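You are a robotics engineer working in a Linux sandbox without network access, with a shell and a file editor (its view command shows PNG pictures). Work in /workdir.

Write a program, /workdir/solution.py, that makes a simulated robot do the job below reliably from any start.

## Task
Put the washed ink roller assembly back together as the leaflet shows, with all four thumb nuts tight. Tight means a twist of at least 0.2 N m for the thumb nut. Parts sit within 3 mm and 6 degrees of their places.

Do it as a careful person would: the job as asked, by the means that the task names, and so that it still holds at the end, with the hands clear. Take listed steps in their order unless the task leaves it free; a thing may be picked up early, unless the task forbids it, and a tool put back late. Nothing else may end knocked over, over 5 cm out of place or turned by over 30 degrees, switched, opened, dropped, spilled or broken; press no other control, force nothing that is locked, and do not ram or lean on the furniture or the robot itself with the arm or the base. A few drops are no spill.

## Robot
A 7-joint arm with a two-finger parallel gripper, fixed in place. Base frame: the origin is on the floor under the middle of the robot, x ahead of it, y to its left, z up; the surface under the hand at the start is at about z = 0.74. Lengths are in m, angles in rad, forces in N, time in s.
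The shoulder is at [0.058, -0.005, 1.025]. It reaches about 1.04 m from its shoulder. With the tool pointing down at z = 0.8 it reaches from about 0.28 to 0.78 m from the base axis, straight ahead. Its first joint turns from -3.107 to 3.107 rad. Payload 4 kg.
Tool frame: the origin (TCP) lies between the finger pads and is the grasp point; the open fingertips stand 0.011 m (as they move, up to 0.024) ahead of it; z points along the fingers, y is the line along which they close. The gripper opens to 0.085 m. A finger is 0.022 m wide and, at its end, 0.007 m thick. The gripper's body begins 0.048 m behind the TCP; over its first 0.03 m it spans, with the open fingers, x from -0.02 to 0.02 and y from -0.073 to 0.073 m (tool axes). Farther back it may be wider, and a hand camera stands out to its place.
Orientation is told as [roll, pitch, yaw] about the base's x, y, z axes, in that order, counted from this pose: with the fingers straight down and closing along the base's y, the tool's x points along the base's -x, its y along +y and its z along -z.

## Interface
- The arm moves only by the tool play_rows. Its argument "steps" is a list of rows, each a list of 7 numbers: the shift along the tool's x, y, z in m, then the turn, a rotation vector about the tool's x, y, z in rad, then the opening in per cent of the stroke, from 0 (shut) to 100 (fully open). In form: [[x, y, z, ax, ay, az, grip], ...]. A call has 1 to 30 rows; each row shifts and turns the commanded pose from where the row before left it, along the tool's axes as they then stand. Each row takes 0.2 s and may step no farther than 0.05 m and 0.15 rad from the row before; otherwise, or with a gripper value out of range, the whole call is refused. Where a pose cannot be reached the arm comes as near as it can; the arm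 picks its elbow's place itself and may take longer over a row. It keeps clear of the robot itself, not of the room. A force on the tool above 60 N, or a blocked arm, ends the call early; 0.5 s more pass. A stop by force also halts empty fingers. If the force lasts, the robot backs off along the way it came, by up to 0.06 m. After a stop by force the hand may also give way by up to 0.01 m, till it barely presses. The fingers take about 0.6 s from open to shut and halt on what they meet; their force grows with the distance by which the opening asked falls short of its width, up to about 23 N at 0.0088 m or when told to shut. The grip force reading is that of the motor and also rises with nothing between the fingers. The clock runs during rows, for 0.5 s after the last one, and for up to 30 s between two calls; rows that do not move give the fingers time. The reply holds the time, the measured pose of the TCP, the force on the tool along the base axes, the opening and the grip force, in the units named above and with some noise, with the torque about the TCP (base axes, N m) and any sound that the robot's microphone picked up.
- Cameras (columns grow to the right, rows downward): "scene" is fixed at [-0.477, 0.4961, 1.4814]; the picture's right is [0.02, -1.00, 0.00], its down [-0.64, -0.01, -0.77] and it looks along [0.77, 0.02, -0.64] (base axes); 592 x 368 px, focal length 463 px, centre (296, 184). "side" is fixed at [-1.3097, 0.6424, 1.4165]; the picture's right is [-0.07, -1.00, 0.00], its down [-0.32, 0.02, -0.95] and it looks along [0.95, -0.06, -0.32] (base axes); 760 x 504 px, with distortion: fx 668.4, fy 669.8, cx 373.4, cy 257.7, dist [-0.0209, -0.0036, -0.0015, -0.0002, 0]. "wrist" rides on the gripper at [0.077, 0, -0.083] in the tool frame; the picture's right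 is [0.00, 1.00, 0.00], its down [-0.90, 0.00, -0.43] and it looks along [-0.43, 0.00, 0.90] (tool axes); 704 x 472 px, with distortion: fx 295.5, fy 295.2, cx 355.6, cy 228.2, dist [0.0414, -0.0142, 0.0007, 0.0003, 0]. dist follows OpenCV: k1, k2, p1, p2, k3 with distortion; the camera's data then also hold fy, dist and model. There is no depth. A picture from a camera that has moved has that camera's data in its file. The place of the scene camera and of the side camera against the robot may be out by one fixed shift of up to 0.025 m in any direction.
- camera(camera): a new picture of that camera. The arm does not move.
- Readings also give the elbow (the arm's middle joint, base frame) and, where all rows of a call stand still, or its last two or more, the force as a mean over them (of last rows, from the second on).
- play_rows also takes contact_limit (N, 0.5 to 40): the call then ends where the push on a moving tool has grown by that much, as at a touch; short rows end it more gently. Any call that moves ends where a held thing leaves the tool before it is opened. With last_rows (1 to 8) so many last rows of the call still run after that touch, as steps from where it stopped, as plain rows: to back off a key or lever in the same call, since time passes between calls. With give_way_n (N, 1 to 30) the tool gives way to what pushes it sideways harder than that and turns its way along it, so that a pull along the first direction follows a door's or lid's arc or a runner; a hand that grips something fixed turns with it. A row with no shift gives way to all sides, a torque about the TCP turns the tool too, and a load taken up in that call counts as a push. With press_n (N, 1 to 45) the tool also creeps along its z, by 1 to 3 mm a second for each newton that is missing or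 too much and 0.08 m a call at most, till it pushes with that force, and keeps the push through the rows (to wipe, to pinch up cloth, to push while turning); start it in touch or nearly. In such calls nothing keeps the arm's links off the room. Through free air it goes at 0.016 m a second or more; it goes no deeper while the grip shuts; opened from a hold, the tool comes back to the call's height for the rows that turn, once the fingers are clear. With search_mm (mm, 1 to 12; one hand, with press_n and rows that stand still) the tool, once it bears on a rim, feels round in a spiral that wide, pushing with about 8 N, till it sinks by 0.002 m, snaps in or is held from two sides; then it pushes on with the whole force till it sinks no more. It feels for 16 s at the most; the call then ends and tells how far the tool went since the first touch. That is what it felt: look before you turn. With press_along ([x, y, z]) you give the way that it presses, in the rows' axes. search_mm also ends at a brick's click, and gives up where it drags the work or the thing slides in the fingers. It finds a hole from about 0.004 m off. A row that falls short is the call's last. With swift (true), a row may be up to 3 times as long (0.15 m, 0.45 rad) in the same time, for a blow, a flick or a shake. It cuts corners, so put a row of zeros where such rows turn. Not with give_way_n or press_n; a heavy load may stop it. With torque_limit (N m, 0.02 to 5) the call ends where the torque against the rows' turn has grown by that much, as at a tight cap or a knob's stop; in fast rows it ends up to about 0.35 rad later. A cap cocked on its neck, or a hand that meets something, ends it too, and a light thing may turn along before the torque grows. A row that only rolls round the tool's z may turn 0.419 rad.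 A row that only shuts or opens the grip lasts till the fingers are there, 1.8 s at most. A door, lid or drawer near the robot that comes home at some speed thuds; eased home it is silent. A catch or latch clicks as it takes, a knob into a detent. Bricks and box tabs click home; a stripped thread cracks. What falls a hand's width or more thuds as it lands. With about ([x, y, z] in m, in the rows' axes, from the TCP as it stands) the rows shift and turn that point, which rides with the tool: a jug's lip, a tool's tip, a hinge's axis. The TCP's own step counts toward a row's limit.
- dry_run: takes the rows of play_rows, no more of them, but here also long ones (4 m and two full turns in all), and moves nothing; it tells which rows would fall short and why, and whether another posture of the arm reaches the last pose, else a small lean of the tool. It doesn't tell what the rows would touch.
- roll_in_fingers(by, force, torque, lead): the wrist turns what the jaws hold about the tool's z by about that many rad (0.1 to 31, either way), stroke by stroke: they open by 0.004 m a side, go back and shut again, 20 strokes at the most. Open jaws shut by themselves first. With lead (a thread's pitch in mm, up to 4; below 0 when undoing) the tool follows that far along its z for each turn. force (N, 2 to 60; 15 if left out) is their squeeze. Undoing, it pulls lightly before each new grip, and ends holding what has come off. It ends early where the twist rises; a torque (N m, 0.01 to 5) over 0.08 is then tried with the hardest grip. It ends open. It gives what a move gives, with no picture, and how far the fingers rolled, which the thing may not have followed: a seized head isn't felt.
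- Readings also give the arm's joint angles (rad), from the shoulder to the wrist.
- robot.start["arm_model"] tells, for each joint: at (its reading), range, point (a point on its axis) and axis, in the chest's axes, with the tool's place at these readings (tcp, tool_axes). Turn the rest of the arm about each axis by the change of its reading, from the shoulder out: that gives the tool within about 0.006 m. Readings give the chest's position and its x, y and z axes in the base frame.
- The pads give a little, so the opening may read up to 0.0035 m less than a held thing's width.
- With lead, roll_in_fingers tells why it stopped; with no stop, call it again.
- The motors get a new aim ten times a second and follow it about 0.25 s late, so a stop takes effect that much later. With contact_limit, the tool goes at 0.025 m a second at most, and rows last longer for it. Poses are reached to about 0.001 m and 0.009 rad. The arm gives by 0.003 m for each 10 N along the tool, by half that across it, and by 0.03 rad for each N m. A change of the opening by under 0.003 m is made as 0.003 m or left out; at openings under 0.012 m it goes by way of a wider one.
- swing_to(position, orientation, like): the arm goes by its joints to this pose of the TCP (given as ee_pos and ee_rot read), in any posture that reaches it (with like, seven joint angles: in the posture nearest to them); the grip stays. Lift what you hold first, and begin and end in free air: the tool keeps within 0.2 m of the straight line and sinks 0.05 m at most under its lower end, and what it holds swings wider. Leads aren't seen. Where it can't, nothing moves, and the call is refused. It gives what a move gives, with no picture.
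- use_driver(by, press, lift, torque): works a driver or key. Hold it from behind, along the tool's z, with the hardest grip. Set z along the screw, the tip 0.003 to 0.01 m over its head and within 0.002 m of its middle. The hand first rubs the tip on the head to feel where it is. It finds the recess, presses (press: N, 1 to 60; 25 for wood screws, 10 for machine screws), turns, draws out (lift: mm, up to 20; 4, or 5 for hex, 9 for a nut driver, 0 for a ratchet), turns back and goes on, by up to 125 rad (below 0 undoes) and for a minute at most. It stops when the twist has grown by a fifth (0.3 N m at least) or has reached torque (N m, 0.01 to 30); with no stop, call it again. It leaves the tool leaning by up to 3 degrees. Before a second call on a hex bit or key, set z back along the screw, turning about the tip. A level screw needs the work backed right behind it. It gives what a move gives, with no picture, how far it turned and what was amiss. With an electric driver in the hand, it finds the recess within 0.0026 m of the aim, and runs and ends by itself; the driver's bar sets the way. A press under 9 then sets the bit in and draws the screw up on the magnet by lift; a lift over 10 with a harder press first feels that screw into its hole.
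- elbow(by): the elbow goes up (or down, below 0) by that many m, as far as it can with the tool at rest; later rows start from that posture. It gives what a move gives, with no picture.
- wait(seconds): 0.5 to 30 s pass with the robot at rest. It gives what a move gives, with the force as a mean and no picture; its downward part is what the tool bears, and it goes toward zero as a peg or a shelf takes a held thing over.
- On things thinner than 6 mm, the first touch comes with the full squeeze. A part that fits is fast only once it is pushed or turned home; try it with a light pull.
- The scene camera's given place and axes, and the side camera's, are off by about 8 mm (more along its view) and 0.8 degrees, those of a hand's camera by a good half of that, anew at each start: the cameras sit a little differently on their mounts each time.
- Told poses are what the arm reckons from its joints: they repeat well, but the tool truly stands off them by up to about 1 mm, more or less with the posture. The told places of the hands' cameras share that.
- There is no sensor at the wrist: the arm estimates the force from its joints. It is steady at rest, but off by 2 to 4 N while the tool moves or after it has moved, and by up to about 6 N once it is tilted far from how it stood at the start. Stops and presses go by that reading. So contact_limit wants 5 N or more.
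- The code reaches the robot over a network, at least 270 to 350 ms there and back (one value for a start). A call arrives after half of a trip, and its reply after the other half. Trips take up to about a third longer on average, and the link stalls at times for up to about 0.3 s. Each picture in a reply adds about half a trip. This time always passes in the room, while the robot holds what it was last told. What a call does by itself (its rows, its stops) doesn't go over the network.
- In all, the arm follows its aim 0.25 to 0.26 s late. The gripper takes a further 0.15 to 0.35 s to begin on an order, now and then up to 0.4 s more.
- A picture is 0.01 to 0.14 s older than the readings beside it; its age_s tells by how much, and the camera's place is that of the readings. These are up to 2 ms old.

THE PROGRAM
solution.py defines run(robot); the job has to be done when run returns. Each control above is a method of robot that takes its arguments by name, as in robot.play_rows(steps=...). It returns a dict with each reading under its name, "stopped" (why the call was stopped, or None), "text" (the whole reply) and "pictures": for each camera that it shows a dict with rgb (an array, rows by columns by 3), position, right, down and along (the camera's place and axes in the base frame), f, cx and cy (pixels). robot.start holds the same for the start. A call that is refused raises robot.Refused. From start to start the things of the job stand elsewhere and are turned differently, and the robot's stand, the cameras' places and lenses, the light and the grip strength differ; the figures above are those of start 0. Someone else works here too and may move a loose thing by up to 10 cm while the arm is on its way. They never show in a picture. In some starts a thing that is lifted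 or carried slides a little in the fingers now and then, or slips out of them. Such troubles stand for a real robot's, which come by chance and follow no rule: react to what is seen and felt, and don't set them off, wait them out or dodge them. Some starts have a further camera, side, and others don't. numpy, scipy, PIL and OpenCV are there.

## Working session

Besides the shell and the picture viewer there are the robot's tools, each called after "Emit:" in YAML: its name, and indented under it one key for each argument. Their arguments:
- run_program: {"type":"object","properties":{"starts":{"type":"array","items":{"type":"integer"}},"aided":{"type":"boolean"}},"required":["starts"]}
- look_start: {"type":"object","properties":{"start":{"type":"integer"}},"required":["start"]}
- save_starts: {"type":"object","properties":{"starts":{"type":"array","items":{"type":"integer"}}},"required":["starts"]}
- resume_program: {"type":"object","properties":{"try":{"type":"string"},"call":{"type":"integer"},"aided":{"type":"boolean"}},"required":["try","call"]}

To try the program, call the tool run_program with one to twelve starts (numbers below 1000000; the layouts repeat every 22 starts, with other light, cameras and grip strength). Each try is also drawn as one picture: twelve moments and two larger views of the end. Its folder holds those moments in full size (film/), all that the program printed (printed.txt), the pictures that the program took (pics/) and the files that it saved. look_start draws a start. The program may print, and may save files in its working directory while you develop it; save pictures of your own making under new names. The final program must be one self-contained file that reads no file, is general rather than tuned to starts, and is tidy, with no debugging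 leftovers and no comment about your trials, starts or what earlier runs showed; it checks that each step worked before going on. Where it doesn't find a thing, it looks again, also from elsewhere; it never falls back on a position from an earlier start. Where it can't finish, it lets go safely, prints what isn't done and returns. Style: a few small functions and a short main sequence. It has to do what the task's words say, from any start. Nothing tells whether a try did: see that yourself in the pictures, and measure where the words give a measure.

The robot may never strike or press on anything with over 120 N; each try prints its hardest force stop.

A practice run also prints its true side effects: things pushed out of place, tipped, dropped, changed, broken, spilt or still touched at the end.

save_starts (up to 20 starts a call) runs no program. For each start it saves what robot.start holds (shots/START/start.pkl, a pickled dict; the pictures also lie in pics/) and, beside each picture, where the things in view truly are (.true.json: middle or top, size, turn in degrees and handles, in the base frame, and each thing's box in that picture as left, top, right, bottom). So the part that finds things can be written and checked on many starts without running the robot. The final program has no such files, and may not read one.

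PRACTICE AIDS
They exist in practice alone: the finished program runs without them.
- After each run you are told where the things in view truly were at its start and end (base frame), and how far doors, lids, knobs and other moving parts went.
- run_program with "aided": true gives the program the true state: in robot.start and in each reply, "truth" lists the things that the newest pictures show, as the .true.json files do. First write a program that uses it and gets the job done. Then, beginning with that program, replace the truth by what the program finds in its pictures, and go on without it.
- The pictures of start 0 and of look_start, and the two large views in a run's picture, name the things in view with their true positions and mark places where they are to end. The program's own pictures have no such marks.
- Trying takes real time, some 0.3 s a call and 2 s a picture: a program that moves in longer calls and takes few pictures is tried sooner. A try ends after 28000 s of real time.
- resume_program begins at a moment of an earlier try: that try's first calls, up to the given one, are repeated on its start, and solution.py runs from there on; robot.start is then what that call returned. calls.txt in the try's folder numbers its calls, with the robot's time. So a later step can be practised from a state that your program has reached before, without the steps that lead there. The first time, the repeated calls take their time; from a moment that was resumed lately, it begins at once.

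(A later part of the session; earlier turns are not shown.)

```bash
cd /workdir && cat > tr.sh <<'EOF'
#!/bin/bash
# tr.sh RUN FROM TO : compact trace between call numbers
awk -v a=$2 -v b=$3 '/^[0-9]/{n=$1} n>=a && n<=b' /workdir/runs/$1/trace.txt | grep -v "camera {" | sed -e 's/play_rows/pr/; s/contact_limit/cl/; s/\[.mean force[^]]*\].\]//; s/ Mz [-0-9.]*//; s/ elb [0-9.]*//; s/; the commanded pose is now the measured one//' | cut -c1-${4:-200}
EOF
chmod +x tr.sh; ./tr.sh 016_start1 28 85
```

```text
29 pr 7  t58 [-0.1911  0.5669  1.0409] F [0.8, -2.3, -1.7] op 85.3 q3,7 -0.19 -1.62  
   # cal (0.3244 0.4341 0.7400 y137.0) d(0.2 0.7 -2.4)mm (0.1 -0.1 0.2)deg match 0.00
   # find leaflet [('(0.3592 0.5567 0.7400 y42.1)', 'tilt 0', 0.42)] cpu 1.6
31 pr 23  t67 [0.3231 0.4332 0.8156] F [0.5, -1.7, -1.4] op 20.0 q3,7 -0.66 1.13  
32 pr 11 {'cl': 7} t71 [0.3244 0.4341 0.7781] F [-1.2, -0.7, 0.3] op 20.0 q3,7 -0.61 1.09 stopped in row 8: the force on the tool changed by as much as was asked; the commanded pose now lies on the ro
   # feel short 11.8 d(0.0 0.0 -11.8)mm (-0.2 -0.2 -0.1)deg
   # frame (0.3244 0.4341 0.7400 y137.0) d(0.0 -0.0 0.0)mm (-0.0 -0.0 0.0)deg match 0.16 TRUE base[ 0.6 -0.1 -0.2] tool[-0.6  0.2  0.3] tilt 0
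34 pr 7  t74 [0.3238 0.4329 0.8761] F [0.0, -3.0, -2.1] op 20.0 q3,7 -0.70 1.17  
35 pr 21  t79 [0.5453 0.1222 1.0403] F [0.9, -1.4, -1.8] op 84.8 q3,7 -0.14 -0.05  
37 pr 5  t81 [0.4745 0.2799 1.0394] F [-0.7, -2.3, -2.0] op 84.8 q3,7 -0.26 -0.10  
39 pr 5  t83 [0.3541 0.4036 1.0416] F [1.9, -0.7, -1.4] op 84.8 q3,7 -0.37 -0.13  
41 pr 6  t86 [0.1982 0.4811 1.041 ] F [0.8, -1.9, -0.9] op 84.8 q3,7 -0.48 -0.17  
43 pr 5  t88 [0.0256 0.4993 1.0405] F [0.6, -0.4, -1.5] op 84.8 q3,7 -0.57 -0.22  
45 pr 6  t91 [-0.1434  0.4568  1.0409] F [0.0, -2.0, -1.6] op 84.8 q3,7 -0.70 -0.27  
   # cal (0.3240 0.4343 0.7400 y137.1) d(-1.1 -0.1 -4.0)mm (0.1 -0.1 0.2)deg match 0.56
   # find leaflet [('(0.3594 0.5576 0.7400 y42.2)', 'tilt 0', 0.52)] cpu 1.7
47 pr 18  t99 [0.324  0.4351 0.8171] F [0.3, -0.6, 0.6] op 20.0 q3,7 -0.54 0.41  
48 pr 12 {'cl': 7} t103 [0.3234 0.435  0.7781] F [-1.0, -1.3, 0.4] op 19.5 q3,7 -0.50 0.38 stopped in row 9: the force on the tool changed by as much as was asked; the commanded pose now lies on the r
   # feel short 11.8 d(0.9 -0.4 -11.8)mm (0.1 0.0 0.3)deg
   # frame (0.3235 0.4335 0.7400 y137.1) d(-0.1 0.8 -0.0)mm (-0.0 0.0 0.0)deg match 0.45 TRUE base[ 1.5  0.5 -0.2] tool[0.1 1.6 0.2] tilt 0
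50 pr 7  t105 [0.3231 0.4342 0.8764] F [0.5, -0.9, -1.7] op 20.0 q3,7 -0.57 0.45  
51 pr 13  t109 [0.2857 0.4259 0.9292] F [0.1, 0.9, -0.9] op 85.3 q3,7 -1.00 1.72  
   # cal (0.3249 0.4335 0.7398 y136.9) d(0.3 -0.0 -3.7)mm (0.1 -0.2 0.3)deg match 0.52
53 pr 9  t112 [0.3002 0.4649 0.9304] F [0.1, -1.1, -1.6] op 85.3 q3,7 -0.70 0.77  
   # cal (0.3249 0.4336 0.7398 y137.0) d(0.3 0.2 -3.7)mm (0.1 -0.2 0.3)deg match 0.54
55 pr 10  t116 [0.343  0.4673 0.9291] F [-1.0, -1.9, -0.6] op 85.3 q3,7 -0.39 -0.19  
   # cal (0.3249 0.4336 0.7398 y137.0) d(0.3 0.2 -3.8)mm (0.1 -0.2 0.3)deg match 0.47
57 pr 10  t120 [0.3619 0.4264 0.9299] F [0.6, -1.6, -1.4] op 85.3 q3,7 -0.09 -1.17  
   # cal (0.3249 0.4336 0.7398 y137.0) d(0.4 0.4 -3.8)mm (0.1 -0.2 0.3)deg match 0.47
59 pr 9  t124 [0.3354 0.3963 0.9306] F [0.5, -1.0, -1.4] op 85.3 q3,7 0.18 -2.14  
   # cal (0.3250 0.4335 0.7398 y137.0) d(0.4 0.5 -3.7)mm (0.1 -0.2 0.3)deg match 0.52
   # find leaflet [('(0.3610 0.5566 0.7398 y42.0)', 'tilt 0', 0.49)] cpu 4.0
   # find rack [('(0.4802 0.1924 0.7398 y125.0)', 'tilt 0', 0.54)] cpu 4.7
   # find rubber roller [('(0.4794 0.1921 0.7688 y125.0)', 'tilt 0', 0.56), ('(0.4180 0.1491 0.7688 y124.9)', 'tilt 0', 0.46)] cpu 2.0
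   # find copper roller [('(0.5409 0.2348 0.7688 y125.0)', 'tilt 0', 0.5)] cpu 2.0
   # find drip pan [('(0.2961 0.2358 0.7398 y30.6)', 'tilt 0', 0.49)] cpu 3.2
   # find keeper bar [('(0.0326 0.5740 0.7398 y133.9)', 'tilt 0', 0.65), ('(0.0549 0.7127 0.7398 y114.9)', 'tilt 0', 0.59)] cpu 3.2
   # find bronze bearing [('(0.2424 0.5489 0.7398 y-4.9)', 'tilt 0', 0.52), ('(0.1741 0.3126 0.7398 y126.0)', 'tilt 0', 0.51), ('(0.1857 0.5748 0.7398 y40.5)', 'tilt 0', 0.5), ('(0.1428 0.3878 0.7398 
   # find nylon bearing [('(0.1255 0.5720 0.7398 y-5.7)', 'tilt 0', 0.54), ('(0.1802 0.4176 0.7398 y85.3)', 'tilt 0', 0.42)] cpu 5.1
   # find thumb nut [('(0.6956 0.1052 0.7398 y0.4)', 'tilt 0', 0.69), ('(0.5342 0.0330 0.7398 y-0.0)', 'tilt 0', 0.67), ('(-0.0541 0.5526 0.7398 y-0.3)', 'tilt 0', 0.66), ('(-0.0831 0.6613 0.7398 y-0.
   # == pick bronze bearing(0.2424 0.5489 0.7398 y-4.9) lean 10
61 pr 27  t160 [0.2434 0.5626 0.8467] F [-0.3, -0.2, -1.4] op 28.8 q3,7 -0.44 0.02  
   # see bronze bearing (0.2424 0.5489 0.7398 y-4.7) d(0.1 0.0 -0.0)mm (-0.0 -0.0 0.3)deg match 0.54
63 pr 7 {'cl': 7} t165 [0.2432 0.5503 0.7809] F [1.0, -0.9, -0.3] op 28.8 q3,7 -0.44 -0.03  
   # feel short -0.8 d(-0.3 0.6 0.8)mm (-0.2 -0.0 0.2)deg
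64 pr 1  t166 [0.2432 0.5504 0.7809] F [1.0, -0.9, -0.2] op 0.0 q3,7 -0.44 -0.03  
65 pr 1  t168 [0.2432 0.5504 0.7809] F [1.2, -0.8, -0.2] op 28.8 q3,7 -0.44 -0.03  
66 pr 5  t170 [0.2431 0.5618 0.8463] F [1.0, 0.2, -1.6] op 28.8 q3,7 -0.45 0.01  
   # !! Trouble in pick the bronze bearing could not be gripped
67 pr 3  t171 [0.2428 0.5616 0.8767] F [1.8, -0.4, -2.1] op 28.8 q3,7 -0.46 0.02  
   # == find_again bronze bearing(0.2424 0.5489 0.7398 y-4.7)
68 pr 12  t174 [0.2027 0.5651 0.9093] F [1.2, -1.5, -2.5] op 85.3 q3,7 -0.78 1.05  
70 pr 13  t178 [0.2568 0.5902 0.9089] F [-0.5, -0.9, -1.5] op 85.3 q3,7 -0.43 -0.18  
72 pr 13  t182 [0.2843 0.5385 0.9093] F [-0.1, -1.1, -1.8] op 85.3 q3,7 -0.11 -1.49  
   # find bronze bearing [('(0.2539 0.6288 0.7398 y-7.9)', 'tilt 0', 0.52)] cpu 3.3
74 pr 10  t189 [0.2515 0.6322 0.8278] F [0.4, -1.4, -1.0] op 85.3 q3,7 0.08 -2.26  
76 pr 20  t194 [0.2465 0.6157 0.8266] F [0.6, -2.3, -0.6] op 85.3 q3,7 -0.25 -0.99  
78 pr 21  t200 [0.2562 0.6248 0.8269] F [1.0, -1.5, -1.6] op 85.3 q3,7 -0.57 0.56  
80 pr 19  t205 [0.2569 0.6308 0.828 ] F [0.5, -2.6, 1.2] op 85.3 q3,7 -0.81 1.98  
   # closer bronze bearing [0.532, 0.447] tilt 0 [0. 0. 1.] TRUE base[-0.2  0.3  0.2] tool[ 0.1  0.4 -0.2] tilt 0
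   # == pick nylon bearing(0.1802 0.4176 0.7398 y85.3) lean 0
82 pr 30  t213 [0.1884 0.4386 0.8759] F [0.5, -1.8, -1.9] op 29.3 q3,7 -0.14 -1.08  
83 pr 5  t215 [0.1813 0.4173 0.845 ] F [0.9, -1.0, -2.1] op 29.3 q3,7 -0.04 -1.39  
   # see nylon bearing (0.1802 0.4174 0.7398 y85.2) d(-0.2 -0.0 -0.0)mm (0.0 0.0 -0.1)deg match 0.61
85 pr 7 {'cl': 7} t219 [0.18   0.4176 0.7806] F [0.0, -0.1, 0.5] op 29.3 q3,7 -0.04 -1.42  
   # feel short 0.5 d(-0.2 -0.1 -0.5)mm (0.0 -0.1 0.1)deg
```

```bash
cd /workdir; ls; wc -l src/*.py; cat src/a_geometry.py src/b_kinds.py
```

```text
dev
devlib.py
lib0.py
m1.py
m2.py
m3.py
meas.py
mk.py
mkres.py
montage.py
pics
runs
shots
solution.py
src
src_v1
src_v2
start0
t1.py
t10.py
t11.py
t12.py
t13.py
t14.py
t2.py
t3.py
t4.py
t5.py
t6.py
t7.py
t8.py
t9.py
tmp
tools.py
tr.sh
truth.py
  254 src/a_geometry.py
   97 src/b_kinds.py
  214 src/c_vision.py
  152 src/d_motion.py
  306 src/e_bench.py
  130 src/f_plan.py
  206 src/g_job.py
 1359 total
"""Reassemble the ink roller unit in the order of its leaflet.

Edge models of the parts are matched to the hand camera's pictures. Every part is looked at before
it is gripped, measured again in the fingers over the frame, felt into its seat and then checked.
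"""
from contextlib import suppress
from dataclasses import dataclass
from functools import lru_cache
from itertools import groupby, product
from typing import NamedTuple

import cv2
import numpy as np
from scipy.spatial import ConvexHull
from scipy.spatial.transform import Rotation

MM = 0.001
DEG = np.pi / 180
TABLE_Z = 0.74                           # first guess; measured with the frame
SHOULDER = np.array([0.06, 0.0, 1.025])
UPPER_ARM, FOREARM, WRIST_TO_TCP = 0.421, 0.314, 0.31
LONGEST_REACH = 0.724                    # from the shoulder to the wrist
FINGERS_DOWN = np.diag([-1.0, 1.0, -1.0])
CAMERA_PLACE, CAMERA_AXIS = np.array([0.077, 0, -0.083]), np.array([-0.43, 0, 0.9])
UP = np.array([0.0, 0.0, 1.0])
STROKE = 0.085                           # the gripper's widest opening
PAD = 0.011                              # half a finger's width
PLAY = 0.010                             # how much wider than a thing the fingers open
HOVER = 0.065                            # how far the hand stands back to look at a thing
CLEAR = 0.112                            # height over the table that clears the frame wherever it stands
PITCHES = (0, -10, 10, -20, 20, -32, 32, -45, 45, -56, 56)      # leans of the hand to try, degrees
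SURE = 0.4                               # a match that counts as found
LIKELY = 0.3                             # a match that will do where a thing is expected
TIGHT = 0.2                              # the twist that each nut has to take, N m

inv = np.linalg.inv


class Trouble(Exception):
    """A step that cannot be finished."""


# ---------------------------------------------------------------- poses

def pose(xyz=(0, 0, 0), turn=(0, 0, 0)):
    """A 4 x 4 pose from a position and a rotation vector or matrix."""
    out = np.eye(4)
    out[:3, 3] = xyz
    out[:3, :3] = turn if np.ndim(turn) == 2 else Rotation.from_rotvec(turn).as_matrix()
    return out


def spin(axis, angle):
    return pose(turn=np.eye(3)[axis] * angle)


def raised(place, height):
    return pose((0, 0, height)) @ place


def backed(tool, distance):
    return tool @ pose((0, 0, -distance))


def apply(place, points):
    return points @ place[:3, :3].T + place[:3, 3]


def rotvec(place):
    return Rotation.from_matrix(place[:3, :3]).as_rotvec()


def unit(vectors):
    return vectors / (np.linalg.norm(vectors, axis=-1, keepdims=True) + 1e-12)


def apart(a, b):
    return np.linalg.norm(a[:3, 3] - b[:3, 3])


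def angle_between(a, b):
    return np.arccos(np.clip(unit(a) @ unit(b), -1, 1))


def tilt_of(place):
    return angle_between(place[:3, 2], UP)


def upright_axis(place):
    """Which of a pose's axes stands up or down, as a mask."""
    return np.abs(place[2, :3]) > 0.7


# ---------------------------------------------------------------- shapes (sizes in mm)

def prism(outline, low, high, axis=2):
    """A convex outline drawn out along an axis: its planes, and its edges with their two normals."""
    flat = np.array(outline, float) * MM
    if np.linalg.det([flat[1] - flat[0], flat[2] - flat[1]]) < 0:
        flat = flat[::-1]
    low, high = sorted((low * MM, high * MM))
    bottom, top = (np.roll(np.c_[flat, np.full(len(flat), z)], axis + 1, 1) for z in (low, high))
    up = np.eye(3)[axis]
    sides = unit(np.cross(np.roll(top, -1, 0) - top, up))
    planes = np.r_[np.c_[sides, (sides * top).sum(1)], [[*up, high], [*-up, -low]]]
    edges = []
    for i, side in enumerate(sides):
        j = (i + 1) % len(sides)
        edges += [(top[i], top[j], side, up), (bottom[i], bottom[j], side, -up),
                  (bottom[j], top[j], side, sides[j])]
    return planes, edges


def box(x0, x1, y0, y1, z0, z1):
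    return prism([(x0, y0), (x1, y0), (x1, y1), (x0, y1)], z0, z1)


def circle(radius, x=0, y=0, corners=24):
    angles = np.arange(corners) * 2 * np.pi / corners
    return np.c_[x + radius * np.cos(angles), y + radius * np.sin(angles)]


def rounded(half_x, half_y, radius):
    arcs = [(np.sign(np.cos(a)), np.sign(np.sin(a)), a) for a in (np.arange(16) + 0.5) * np.pi / 8]
    return [(i * (half_x - radius) + radius * np.cos(a) / 0.98, j * (half_y - radius) + radius * np.sin(a) / 0.98)
            for i, j, a in arcs]


def marking(outline, height):
    """The edges of an outline that lies in an upward face, such as the rim of a hole."""
    return [(a, b, -side, up) for a, b, side, up in prism(outline, 0, height)[1][::3]]


class Shape:
    """A union of prisms, with points every `step` mm along the edges that show on it."""

    def __init__(self, prisms, step, marks=()):
        self.planes = np.vstack([planes for planes, _ in prisms])
        self.first = np.cumsum([0] + [len(planes) for planes, _ in prisms[:-1]])
        rows = self._sample([edge for _, edges in prisms for edge in edges], step)
        filled = sum(self.distance(rows[:, 0] + 0.05 * MM * (i * rows[:, 2] + j * rows[:, 3])) < 0
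                     for i, j in ((1, 1), (1, -1), (-1, 1)))
        rows = rows[filled % 2 == 0]
        if marks:
            rows = np.r_[rows, self._sample(marks, step)]
        self.points, self.tangents, self.face_a, self.face_b = rows.transpose(1, 0, 2)
        self.smooth = (self.face_a * self.face_b).sum(1) > 0.8
        self.size = np.linalg.norm(self.points, axis=1).max()
        spread = self.points[:, :2] / np.abs(self.points[:, :2]).max(0)
        self.side = np.c_[spread, -spread].argmax(1)

    @staticmethod
    def _sample(edges, step):
        rows = []
        for a, b, face_a, face_b in edges:
            count = max(1, round(np.linalg.norm(b - a) / (step * MM)))
            rows += [(a + (b - a) * (k + 0.5) / count, unit(b - a), face_a, face_b) for k in range(count)]
        return np.array(rows)

    @property
    def middle(self):
        return (self.points.min(0) + self.points.max(0)) / 2

    def distance(self, points):
        """How far points lie outside (never overrated); below 0 inside."""
        outside = points @ self.planes[:, :3].T - self.planes[:, 3]
        return np.maximum.reduceat(outside, self.first, axis=1).min(1)

    def hides(self, points, eye, grown):
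        """Which of the points this shape, grown by a margin, hides from the eye."""
        slope = (eye - points) @ self.planes[:, :3].T + 1e-12
        crossing = (self.planes[:, 3] + grown - points @ self.planes[:, :3].T) / slope
        enter = np.maximum.reduceat(np.where(slope < 0, crossing, 0), self.first, axis=1)
        leave = np.minimum.reduceat(np.where(slope > 0, crossing, 1), self.first, axis=1)
        return (np.maximum(enter, 0) < leave).any(1)

    def shows(self, eye):
        """Which of its edge points show to the eye."""
        sight = eye - self.points
        outline = (sight * self.face_a).sum(1) * (sight * self.face_b).sum(1) < 0
        seen = outline | ~self.smooth
        seen[seen] = ~self.hides(self.points[seen], eye, -0.15 * MM)
        return seen


SIDES = (-1, 1)
CORNERS = list(product(SIDES, SIDES))
PLATE_TOP, SLOT_FLOOR, WALL_TOP, BAR_TOP, STUD_TOP = 14, 41, 77, 87, 98.5
WALL_X, SLOT_Y, STUD_Y = 72, 29, 56
NOTCHES_Y, NOTCH_Z = (-75, 0, 75), 29       # where the rollers' axes lie in the rack


def frame_shape():
    parts = [box(-99.6, 99.6, -74.6, 74.6, 0, PLATE_TOP)]
    for i in SIDES:
        parts += [box(66 * i, 78 * i, -68, 68, PLATE_TOP, SLOT_FLOOR),
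                  box(-29, 29, 29.6 * i, 33.3 * i, PLATE_TOP, 19), box(51.3 * i, 55 * i, -18, 18, PLATE_TOP, 19)]
    for i, j in CORNERS:
        parts += [box(66 * i, 78 * i, 10.5 * j, 18.5 * j, SLOT_FLOOR, WALL_TOP),
                  box(66 * i, 78 * i, 39.5 * j, 68 * j, SLOT_FLOOR, WALL_TOP),
                  prism(circle(3, WALL_X * i, STUD_Y * j, 12), WALL_TOP, STUD_TOP)]
    return Shape(parts, 4)


def bearing_shape(floor):
    parts = [box(-9.5, 9.5, -5.5, 5.5, 0, floor)] + [box(-9.5, 9.5, 5.5 * j, 10 * j, 0, 36) for j in SIDES]
    return Shape(parts + [box(6.5 * i, 9.5 * i, 10 * j, 13 * j, 0, 36) for i, j in CORNERS], 2)


def roller_shape(radius):
    return Shape([prism(circle(radius), -59.7, 59.7, axis=0), prism(circle(5, corners=16), -87.7, 87.7, axis=0)], 4)


def nut_shape():
    holes = marking(circle(3.3, corners=12), 14)
    holes += [(a * (1, 1, 0), b * (1, 1, 0), side, -up) for a, b, side, up in holes]
    return Shape([prism(circle(13.5), 5, 14), prism(circle(8, corners=16), 0, 5)], 3, holes)


def rack_shape():
    return Shape([box(-84, 84, -110, 110, 0, 6)] + [box(67 * i, 77 * i, -110, 110, 6, 31) for i in SIDES], 5)


def leaflet_shape():
    """A sheet that leans back by 30 degrees on its stand, with its printed rules and its dark panel."""
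    up, across, face = np.array([0.5, 0, 0.866]), np.array([0, 1.0, 0]), np.array([-0.866, 0, 0.5])
    level = [(s, -202, 202) for s in (11.5, 100, 188, 276)] + [(s, -147, -55) for s in (14, 83)]
    rising = [(y, 11.5, 276) for y in (-202, 0, 202)] + [(y, 14, 83) for y in (-147, -55)]
    rules = [((s * up + a * across) * MM, (s * up + b * across) * MM, up, face) for s, a, b in level]
    rules += [((a * up + y * across) * MM, (b * up + y * across) * MM, across, face) for y, a, b in rising]
    return Shape([prism([(2.6, 1.5), (261.5, 151), (260.5, 153), (1.6, 3.5)], -210, 210, axis=1)], 8, rules)


def tip_ahead(opening):
    """How far the fingertips stand ahead of the TCP; they swing forward as they shut."""
    return np.sqrt(0.0575 ** 2 - (opening / 2 - 0.0057) ** 2) - 0.033


@lru_cache(maxsize=None)
def hand_shape(opening_mm, whole=False):
    """The fingers in the tool frame; if whole, also the wrist, the camera and the box behind it."""
    half, tip = opening_mm / 2, tip_ahead(opening_mm * MM) / MM
    swing = np.arccos((half - 5.7) / 57.5) - 0.99
    y, z = 30.6 + 31.7 * np.cos(swing), -83.5 + 31.7 * np.sin(swing)     # the outer knuckle
    pad = [(half, tip), (half + 7.5, tip), (half + 15, tip - 38), (half, tip - 38)]
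    outer = [(half, tip - 37), (half + 30, tip - 44), (y + 9, z + 4), (y + 6, z - 8), (30, -95), (0, -95)]
    inner = [(half, tip - 41), (half + 13, tip - 38), (half + 17, tip - 47), (24, -84), (4, -80)]
    parts = [box(-36, 36, -36, 36, -110, -64)]
    for j, (outline, side) in product(SIDES, ((pad, 11), (outer, 14), (inner, 20))):
        parts.append(prism(np.array(outline)[ConvexHull(outline).vertices] * (j, 1), -side, side, axis=0))
    if whole:
        parts += [prism(circle(48, corners=10), -360, -95), box(40, 112, -26, 26, -140, -70),
                  box(-78, -30, -32, 32, -150, -85)]
    return Shape(parts, 7)


# ---------------------------------------------------------------- the things of the job

@dataclass(eq=False)
class Kind:
    name: str
    shape: Shape                # what it looks like
    bulk: Shape                 # what the hand keeps clear of
    colour: str
    cell: float                 # grid of the search over the table, mm
    count: int = 1
    levels: tuple = ()          # heights of the edges that this search uses, if there are several, mm
    turns: tuple = ()           # the quarter turns about x and y by which it can have toppled
    across: int = 1             # its axis along which the fingers close to fit it
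    depth: float = 0            # how far below its top the fingertips go, mm
    pitch: float = 22           # how far the hand may lean while it fits it, degrees
    entry: float = 0            # height over its seat at which it can first meet something, mm
    drop: float = 0             # height over its seat from which it slides home by itself, mm

    @property
    def lies(self):
        """The poses in which it can rest on a level surface, the most upright first."""
        turns = [pose(turn=np.r_[turn, 0] * np.pi / 2) for turn in ((0, 0), *self.turns)]
        return [pose(np.r_[-apply(turn, self.bulk.middle)[:2], -apply(turn, self.bulk.points)[:, 2].min()]) @ turn
                for turn in turns]


@dataclass(eq=False)
class Thing:
    kind: Kind
    pose: np.ndarray
    seat: np.ndarray = None     # its place in the frame, once it is there


def width_of(kind, hold):
    """How wide a thing is between the fingers, given its pose in the tool frame."""
    return np.ptp(apply(hold, kind.bulk.points)[:, 1])


def block(half_x, half_y, low, high):
    return Shape([box(-half_x, half_x, -half_y, half_y, low, high)], 6)


END_OVER_END = ((0, 1), (0, -1), (0, 2))


def bearing_kind(name, floor, colour, count):
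    return Kind(name, bearing_shape(floor), block(9.5, 13, 0, 36), colour, 1.5, count,
                turns=((1, 0), (-1, 0), *END_OVER_END), across=0, depth=20, entry=36, drop=10)


def roller_kind(name, radius, colour, count, entry, drop):
    shape = roller_shape(radius)
    return Kind(name, shape, shape, colour, 3, count, depth=radius + 7, entry=entry, drop=drop)


FRAME = Kind('roller frame', frame_shape(), frame_shape(), 'green', 4, levels=(PLATE_TOP, WALL_TOP))
LEAFLET = Kind('leaflet', leaflet_shape(), Shape([prism([(0, 0), (262, 151), (0, 190)], -210, 210, axis=1)], 12),
               'any', 6, levels=(6, 87, 163, 239, 261))
RACK = Kind('rack', rack_shape(), rack_shape(), 'warm', 4, levels=(6, 31))
PAN = Kind('drip pan', Shape([prism(rounded(50, 28, 6), 0, 16)], 4, marking(rounded(48.5, 26.5, 4.5), 16)),
           block(50, 28, 0, 16), 'grey', 2.5, turns=END_OVER_END, depth=9, entry=5)
BRONZE = bearing_kind('bronze bearing', 6, 'warm', 4)
NYLON = bearing_kind('nylon bearing', 24, 'grey', 2)
RUBBER = roller_kind('rubber roller', 18, 'blue', 2, entry=30, drop=6)
COPPER = roller_kind('copper roller', 15, 'warm', 1, entry=12, drop=10)
BAR = Kind('keeper bar', Shape([box(-68, 68, -9, 9, 0, 10)], 3,
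                               [e for i in SIDES for e in marking(circle(4, STUD_Y * i, 0, 12), 10)]),
           block(68, 9, 0, 10), 'dark', 2.5, 2, depth=8, entry=21.5, drop=12)
NUT = Kind('thumb nut', nut_shape(), Shape([prism(circle(13, corners=12), 0, 14)], 6), 'warm', 1.5, 4,
           turns=END_OVER_END, depth=10, pitch=33, entry=5.5)
KINDS = (FRAME, LEAFLET, RACK, RUBBER, COPPER, PAN, BAR, BRONZE, NYLON, NUT)
ROLLERS = (RUBBER, COPPER)

NUT_TRAVEL, THREAD_LEAD = 6, 1      # how far a nut runs down its stud, in all and in one turn, mm


def usual_lie(kind):
    return pose((0, 0, NOTCH_Z * MM)) if kind in ROLLERS else pose()


def round_from_above(kind, place):
    return kind is NUT and upright_axis(place)[2]


def seat_at(x, y, z, yaw=0):
    return pose(np.array([x, y, z]) * MM, (0, 0, yaw))


STEPS = ([(PAN, seat_at(0, 0, PLATE_TOP))]
         + [(BRONZE, seat_at(WALL_X * i, SLOT_Y * j, SLOT_FLOOR)) for i, j in CORNERS]
         + [(NYLON, seat_at(WALL_X * i, 0, SLOT_FLOOR)) for i in SIDES]
         + [(RUBBER, seat_at(0, SLOT_Y * j, 52)) for j in SIDES]
         + [(COPPER, seat_at(0, 0, 70.2))]
         + [(BAR, seat_at(WALL_X * i, 0, WALL_TOP, np.pi / 2)) for i in SIDES]
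         + [(NUT, seat_at(WALL_X * i, STUD_Y * j, BAR_TOP + NUT_TRAVEL)) for i, j in CORNERS])
```

```bash
cd /workdir; cat src/c_vision.py
```

```text
# ---------------------------------------------------------------- seeing

def told_pose(picture):
    u, _, vt = np.linalg.svd(np.array([picture['right'], picture['down'], picture['along']]).T)
    return pose(picture['position'], u @ vt)


class Mount:
    """How the hand camera sits on the tool, and how its told pose differs from the tool's readings."""

    def __init__(self, picture, tool):
        self.shift = pose(apply(tool, CAMERA_PLACE) - picture['position'])
        self.told = inv(tool) @ self.shift @ told_pose(picture)
        self.true = self.told.copy()

    def tool_at(self, picture):
        return self.shift @ told_pose(picture) @ inv(self.told)


class View:
    """A picture of the hand camera, with its pose and its edges."""

    def __init__(self, picture, mount, opening):
        self.mount, self.tool = mount, mount.tool_at(picture)
        self.focal = np.array([picture['f'], picture.get('fy', picture['f'])])
        self.centre = np.array([picture['cx'], picture['cy']]) - 0.5
        self.lens = picture.get('dist', np.zeros(5))
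        self.fingers = hand_shape(round(opening / MM))
        self.image = cv2.GaussianBlur(picture['rgb'].astype(np.float32), (0, 0), 0.7)
        pixels = self.image[::6, ::6].reshape(-1, 3)
        light = pixels.sum(1)
        self.white = np.median(pixels[light >= np.percentile(light, 70)], axis=0)
        dx, dy = (cv2.Sobel(self.image, -1, i, 1 - i, scale=1 / 8) for i in (1, 0))
        edges = np.dstack([(dx * dx).sum(2), (dy * dy).sum(2), (dx * dy).sum(2)])
        power = edges[..., 0] + edges[..., 1]
        self.grain = max(4.0, 4 * np.sqrt(np.median(power)))
        self.edges = edges / (power + self.grain ** 2)[..., None]

    @property
    def camera(self):
        return self.tool @ self.mount.true

    def project(self, points):
        seen = apply(inv(self.camera), points)
        x, y = np.clip(seen[..., :2] / np.maximum(seen[..., 2:], 1e-3), -2, 2).T
        k1, k2, p1, p2, k3 = self.lens
        r = x * x + y * y
        gain = 1 + r * (k1 + r * (k2 + r * k3))
        bent = np.array([x * gain + 2 * p1 * x * y + p2 * (r + 2 * x * x),
                         y * gain + 2 * p2 * x * y + p1 * (r + 2 * y * y)])
        return bent.T * self.focal + self.centre

    def sees(self, points, others=()):
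        """Which points lie in the picture with neither the fingers nor other things before them."""
        pixels = self.project(points)
        seen = ((pixels > 4) & (pixels < np.array(self.image.shape[1::-1]) - 5)).all(1)
        for shape, place in [(self.fingers, self.tool)] + [(t.kind.shape, t.pose) for t in others]:
            back = inv(place)
            seen[seen] = ~shape.hides(apply(back, points[seen]), apply(back, self.camera[:3, 3]), 0.5 * MM)
        return seen


def sample(image, pixels):
    pixels = pixels.astype(np.float32)
    return cv2.remap(image, pixels[..., 0], pixels[..., 1], cv2.INTER_LINEAR)


def visible_edges(view, shape, place, others):
    """The indices of a shape's edge points that a view shows."""
    shown = np.flatnonzero(shape.shows(apply(inv(place), view.camera[:3, 3])))
    return shown[view.sees(apply(place, shape.points[shown]), others)]


def edge_pixels(view, shape, place, index):
    """Edge points in the base frame, their pixels and the edges' normals in the picture."""
    points = apply(place, shape.points[index])
    pixels = view.project(points)
    along = unit(view.project(points + 0.1 * MM * shape.tangents[index] @ place[:3, :3].T) - pixels)
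    return points, pixels, along[:, ::-1] * (1, -1)


def nearest_edges(view, pixels, normals, reach):
    """For each pixel the offset of the likeliest edge along its normal, and that edge's strength."""
    steps = np.arange(-reach - 1, reach + 1.01, 0.25)
    lines = pixels[:, None] + steps[:, None] * normals[:, None]
    along = (normals[:, ::-1] * (1, -1))[:, None]
    profile = sum(sample(view.image, lines + k * along) for k in (-1, 0, 1)) / 3
    slope, steps = np.linalg.norm(profile[:, 6:] - profile[:, :-6], axis=2) / 1.5, steps[3:-3]
    peaks = np.where((slope[:, 1:-1] >= slope[:, :-2]) & (slope[:, 1:-1] > slope[:, 2:]), slope[:, 1:-1], 0)
    best = (np.sqrt(peaks) * np.exp(-1.4 * (steps[1:-1] / reach) ** 2)).argmax(1)
    power = peaks[np.arange(len(best)), best] ** 2
    return steps[best + 1], power / (power + view.grain ** 2)


def fit(shape, place, views, slack, others=(), reaches=(5, 3, 2, 1.5), mount_slack=None):
    """Move a shape until its edges meet those of the views.

    `slack` tells how far it may shift along and turn about its own axes. With `mount_slack` the
    camera's seat on the hand is found along with it.
    """
    spread = np.r_[slack, np.zeros(6) if mount_slack is None else mount_slack] + 1e-7
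    moved = np.zeros(12)
    for reach in reaches:
        rows, offsets, weights = [], [], []
        for view in views:
            index = visible_edges(view, shape, place, others)
            if len(index) < 8:
                continue
            points, pixels, normals = edge_pixels(view, shape, place, index)
            offset, strength = nearest_edges(view, pixels, normals, reach)
            pull = np.stack([((view.project(points + 0.1 * MM * axis) - pixels) * normals).sum(1)
                             for axis in np.eye(3)], axis=1) / (0.1 * MM)
            own, lens = pull @ place[:3, :3], -pull @ view.camera[:3, :3]
            rows.append(np.c_[own, np.cross(shape.points[index], own),
                              lens, np.cross(apply(inv(view.camera), points), lens)])
            offsets.append(offset)
            weights.append(strength)
        if not rows:
            break
        rows, offsets, weights = np.vstack(rows), np.concatenate(offsets), np.concatenate(weights)
        step = np.zeros(12)
        for scale in (1.0, 0.5, 0.3, 0.3):
            weighted = rows.T * weights / (1 + ((offsets - rows @ step) / (scale * reach)) ** 2)
            step = np.linalg.solve(weighted @ rows + np.diag(spread ** -2.0), weighted @ offsets - moved / spread ** 2)
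        moved += step
        place = place @ pose(step[:3], step[3:6])
        if mount_slack is not None:
            views[0].mount.true = views[0].mount.true @ pose(step[6:9], step[9:])
    return place


def has_colour(name, colours):
    """Whether colours, given as shares of the table's white, are those of the named material."""
    red, green, blue = (colours / colours.sum(1, keepdims=True)).T
    light = colours.mean(1)
    plain = (np.abs(red - blue) < 0.09) & (np.abs(green - red) < 0.04)
    test, share = {'any': (light > 0, 0), 'green': (green - red > 0.04, 0.4), 'blue': (blue - red > 0.12, 0.3),
                   'warm': (red - blue > 0.1, 0.3), 'grey': (plain & (light > 0.35), 0.55),
                   'dark': (light < 0.65, 0.55)}[name]
    return test.mean() > share


def match(kind, place, views, others=()):
    """How well a thing at this pose explains the views on each of its four sides, from 0 to 1."""
    shape, scores, sides, colours = kind.shape, [], [], []
    for view in views:
        index = visible_edges(view, shape, place, others)
        if len(index) < 8:
            continue
        _, pixels, normals = edge_pixels(view, shape, place, index)
        offset, _ = nearest_edges(view, pixels, normals, 2)
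        xx, yy, xy = sample(view.edges, (pixels + offset[:, None] * normals)[None])[0].T
        nx, ny = normals.T
        scores.append(np.maximum((xx - yy) * (nx * nx - ny * ny) + 4 * xy * nx * ny, 0) * np.exp(-0.5 * offset ** 2))
        sides.append(shape.side[index])
        inner = shape.points[index] - 1.5 * MM * (shape.face_a[index] + shape.face_b[index])
        colours.append(sample(view.image, view.project(apply(place, inner))[None])[0] / view.white + 1e-3)
    if not scores or not has_colour(kind.colour, np.vstack(colours)):
        return 0.0
    sides = np.concatenate(sides)
    means = (np.bincount(sides, np.concatenate(scores), 4) + 0.7) / (np.bincount(sides, minlength=4) + 2)
    return float(np.prod(means) ** 0.25)


def edge_map(views, grid, height, others):
    """The views' edges as they would lie on a level plane; the two layers hold the doubled angle."""
    size, cell = len(grid), grid[0, 1, 0] - grid[0, 0, 0]
    coarse = np.dstack([cv2.resize(grid, (size // 4, size // 4)), np.full((size // 4, size // 4), height)])
    total, weight = np.zeros((size, size, 2), np.float32), np.full((size, size), 0.3, np.float32)
    for view in views:
        seen = view.sees(coarse.reshape(-1, 3), others).reshape(coarse.shape[:2]).astype(np.float32)
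        seen *= np.minimum(1, (0.4 / np.linalg.norm(coarse - view.camera[:3, 3], axis=2)) ** 3)
        seen, pixels = (cv2.resize(a.astype(np.float32), (size, size)) for a in (seen, view.project(coarse)))
        (uy, vy), (ux, vx) = (g.transpose(2, 0, 1) for g in np.gradient(pixels, axis=(0, 1)))
        blur = 0.45 * cell * view.focal[0] / (view.camera[2, 3] - height + 0.03)
        xx, yy, xy = sample(cv2.GaussianBlur(view.edges, (0, 0), max(blur, 0.3)), pixels).transpose(2, 0, 1)
        a = xx * ux * ux + 2 * xy * ux * vx + yy * vx * vx
        b = xx * uy * uy + 2 * xy * uy * vy + yy * vy * vy
        c = xx * ux * uy + xy * (ux * vy + uy * vx) + yy * vx * vy
        total += np.dstack([a - b, 2 * c]) * (seen * (xx + yy) / (a + b + 1e-9))[..., None]
        weight += seen
    return total / weight[..., None]


def sweep(kind, lie, views, middle, half, others, count):
    """The likeliest poses of a thing that rests in a given way within a square on the table."""
    cell, shape = kind.cell * MM, kind.shape
    ticks = (np.arange(4 * int((half + shape.size) / cell / 2)) * cell) - half - shape.size
    grid = np.dstack(np.meshgrid(middle[0] + ticks, middle[1] + ticks))
    shown = shape.shows(apply(inv(lie), np.array([0.02, 0.03, 5.0]))) & (np.abs(shape.tangents @ lie[2, :3]) < 0.9)
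    points, tangents = apply(lie, shape.points[shown]), shape.tangents[shown] @ lie[:3, :3].T
    levels = np.array(kind.levels) * MM if kind.levels else np.percentile(points[:, 2], [60])
    maps = [edge_map(views, grid, middle[2] + z, others) for z in levels]
    gaps = np.abs(points[:, 2:] - levels)
    used = gaps.min(1) < 6 * MM
    spots, level = (points[used, 0] + 1j * points[used, 1]) / cell, gaps.argmin(1)[used]
    slants = -unit(tangents[used, :2]) @ (1, 1j) * (unit(tangents[used, :2]) @ (1, 1j))
    rim = int(np.abs(spots).max()) + 2
    inner = len(ticks) - 2 * rim
    best, best_yaw = np.zeros((inner, inner), np.float32), np.zeros((inner, inner), np.float32)
    facing = np.arctan2(middle[1], middle[0])
    for yaw in [0] if round_from_above(kind, lie) else facing + np.arange(-0.5, 0.5, 0.5 / rim) * np.pi:
        score = np.zeros_like(best)
        for spot, slant, k in zip(spots * np.exp(1j * yaw), slants * np.exp(2j * yaw), level):
            x, y = rim + round(spot.real), rim + round(spot.imag)
            part = maps[k][y:y + inner, x:x + inner]
            score += part[..., 0] * np.float32(slant.real) + part[..., 1] * np.float32(slant.imag)
        best_yaw[score > best] = yaw
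        best = np.maximum(best, score)
    peaks = np.argwhere((best == cv2.dilate(best, np.ones((9, 9)))) & (best > 0.3 * best.max()))
    peaks = sorted(map(tuple, peaks), key=lambda p: -best[p])[:count]
    return [pose((*grid[y + rim, x + rim], middle[2]), (0, 0, best_yaw[y, x])) @ lie for y, x in peaks]
```

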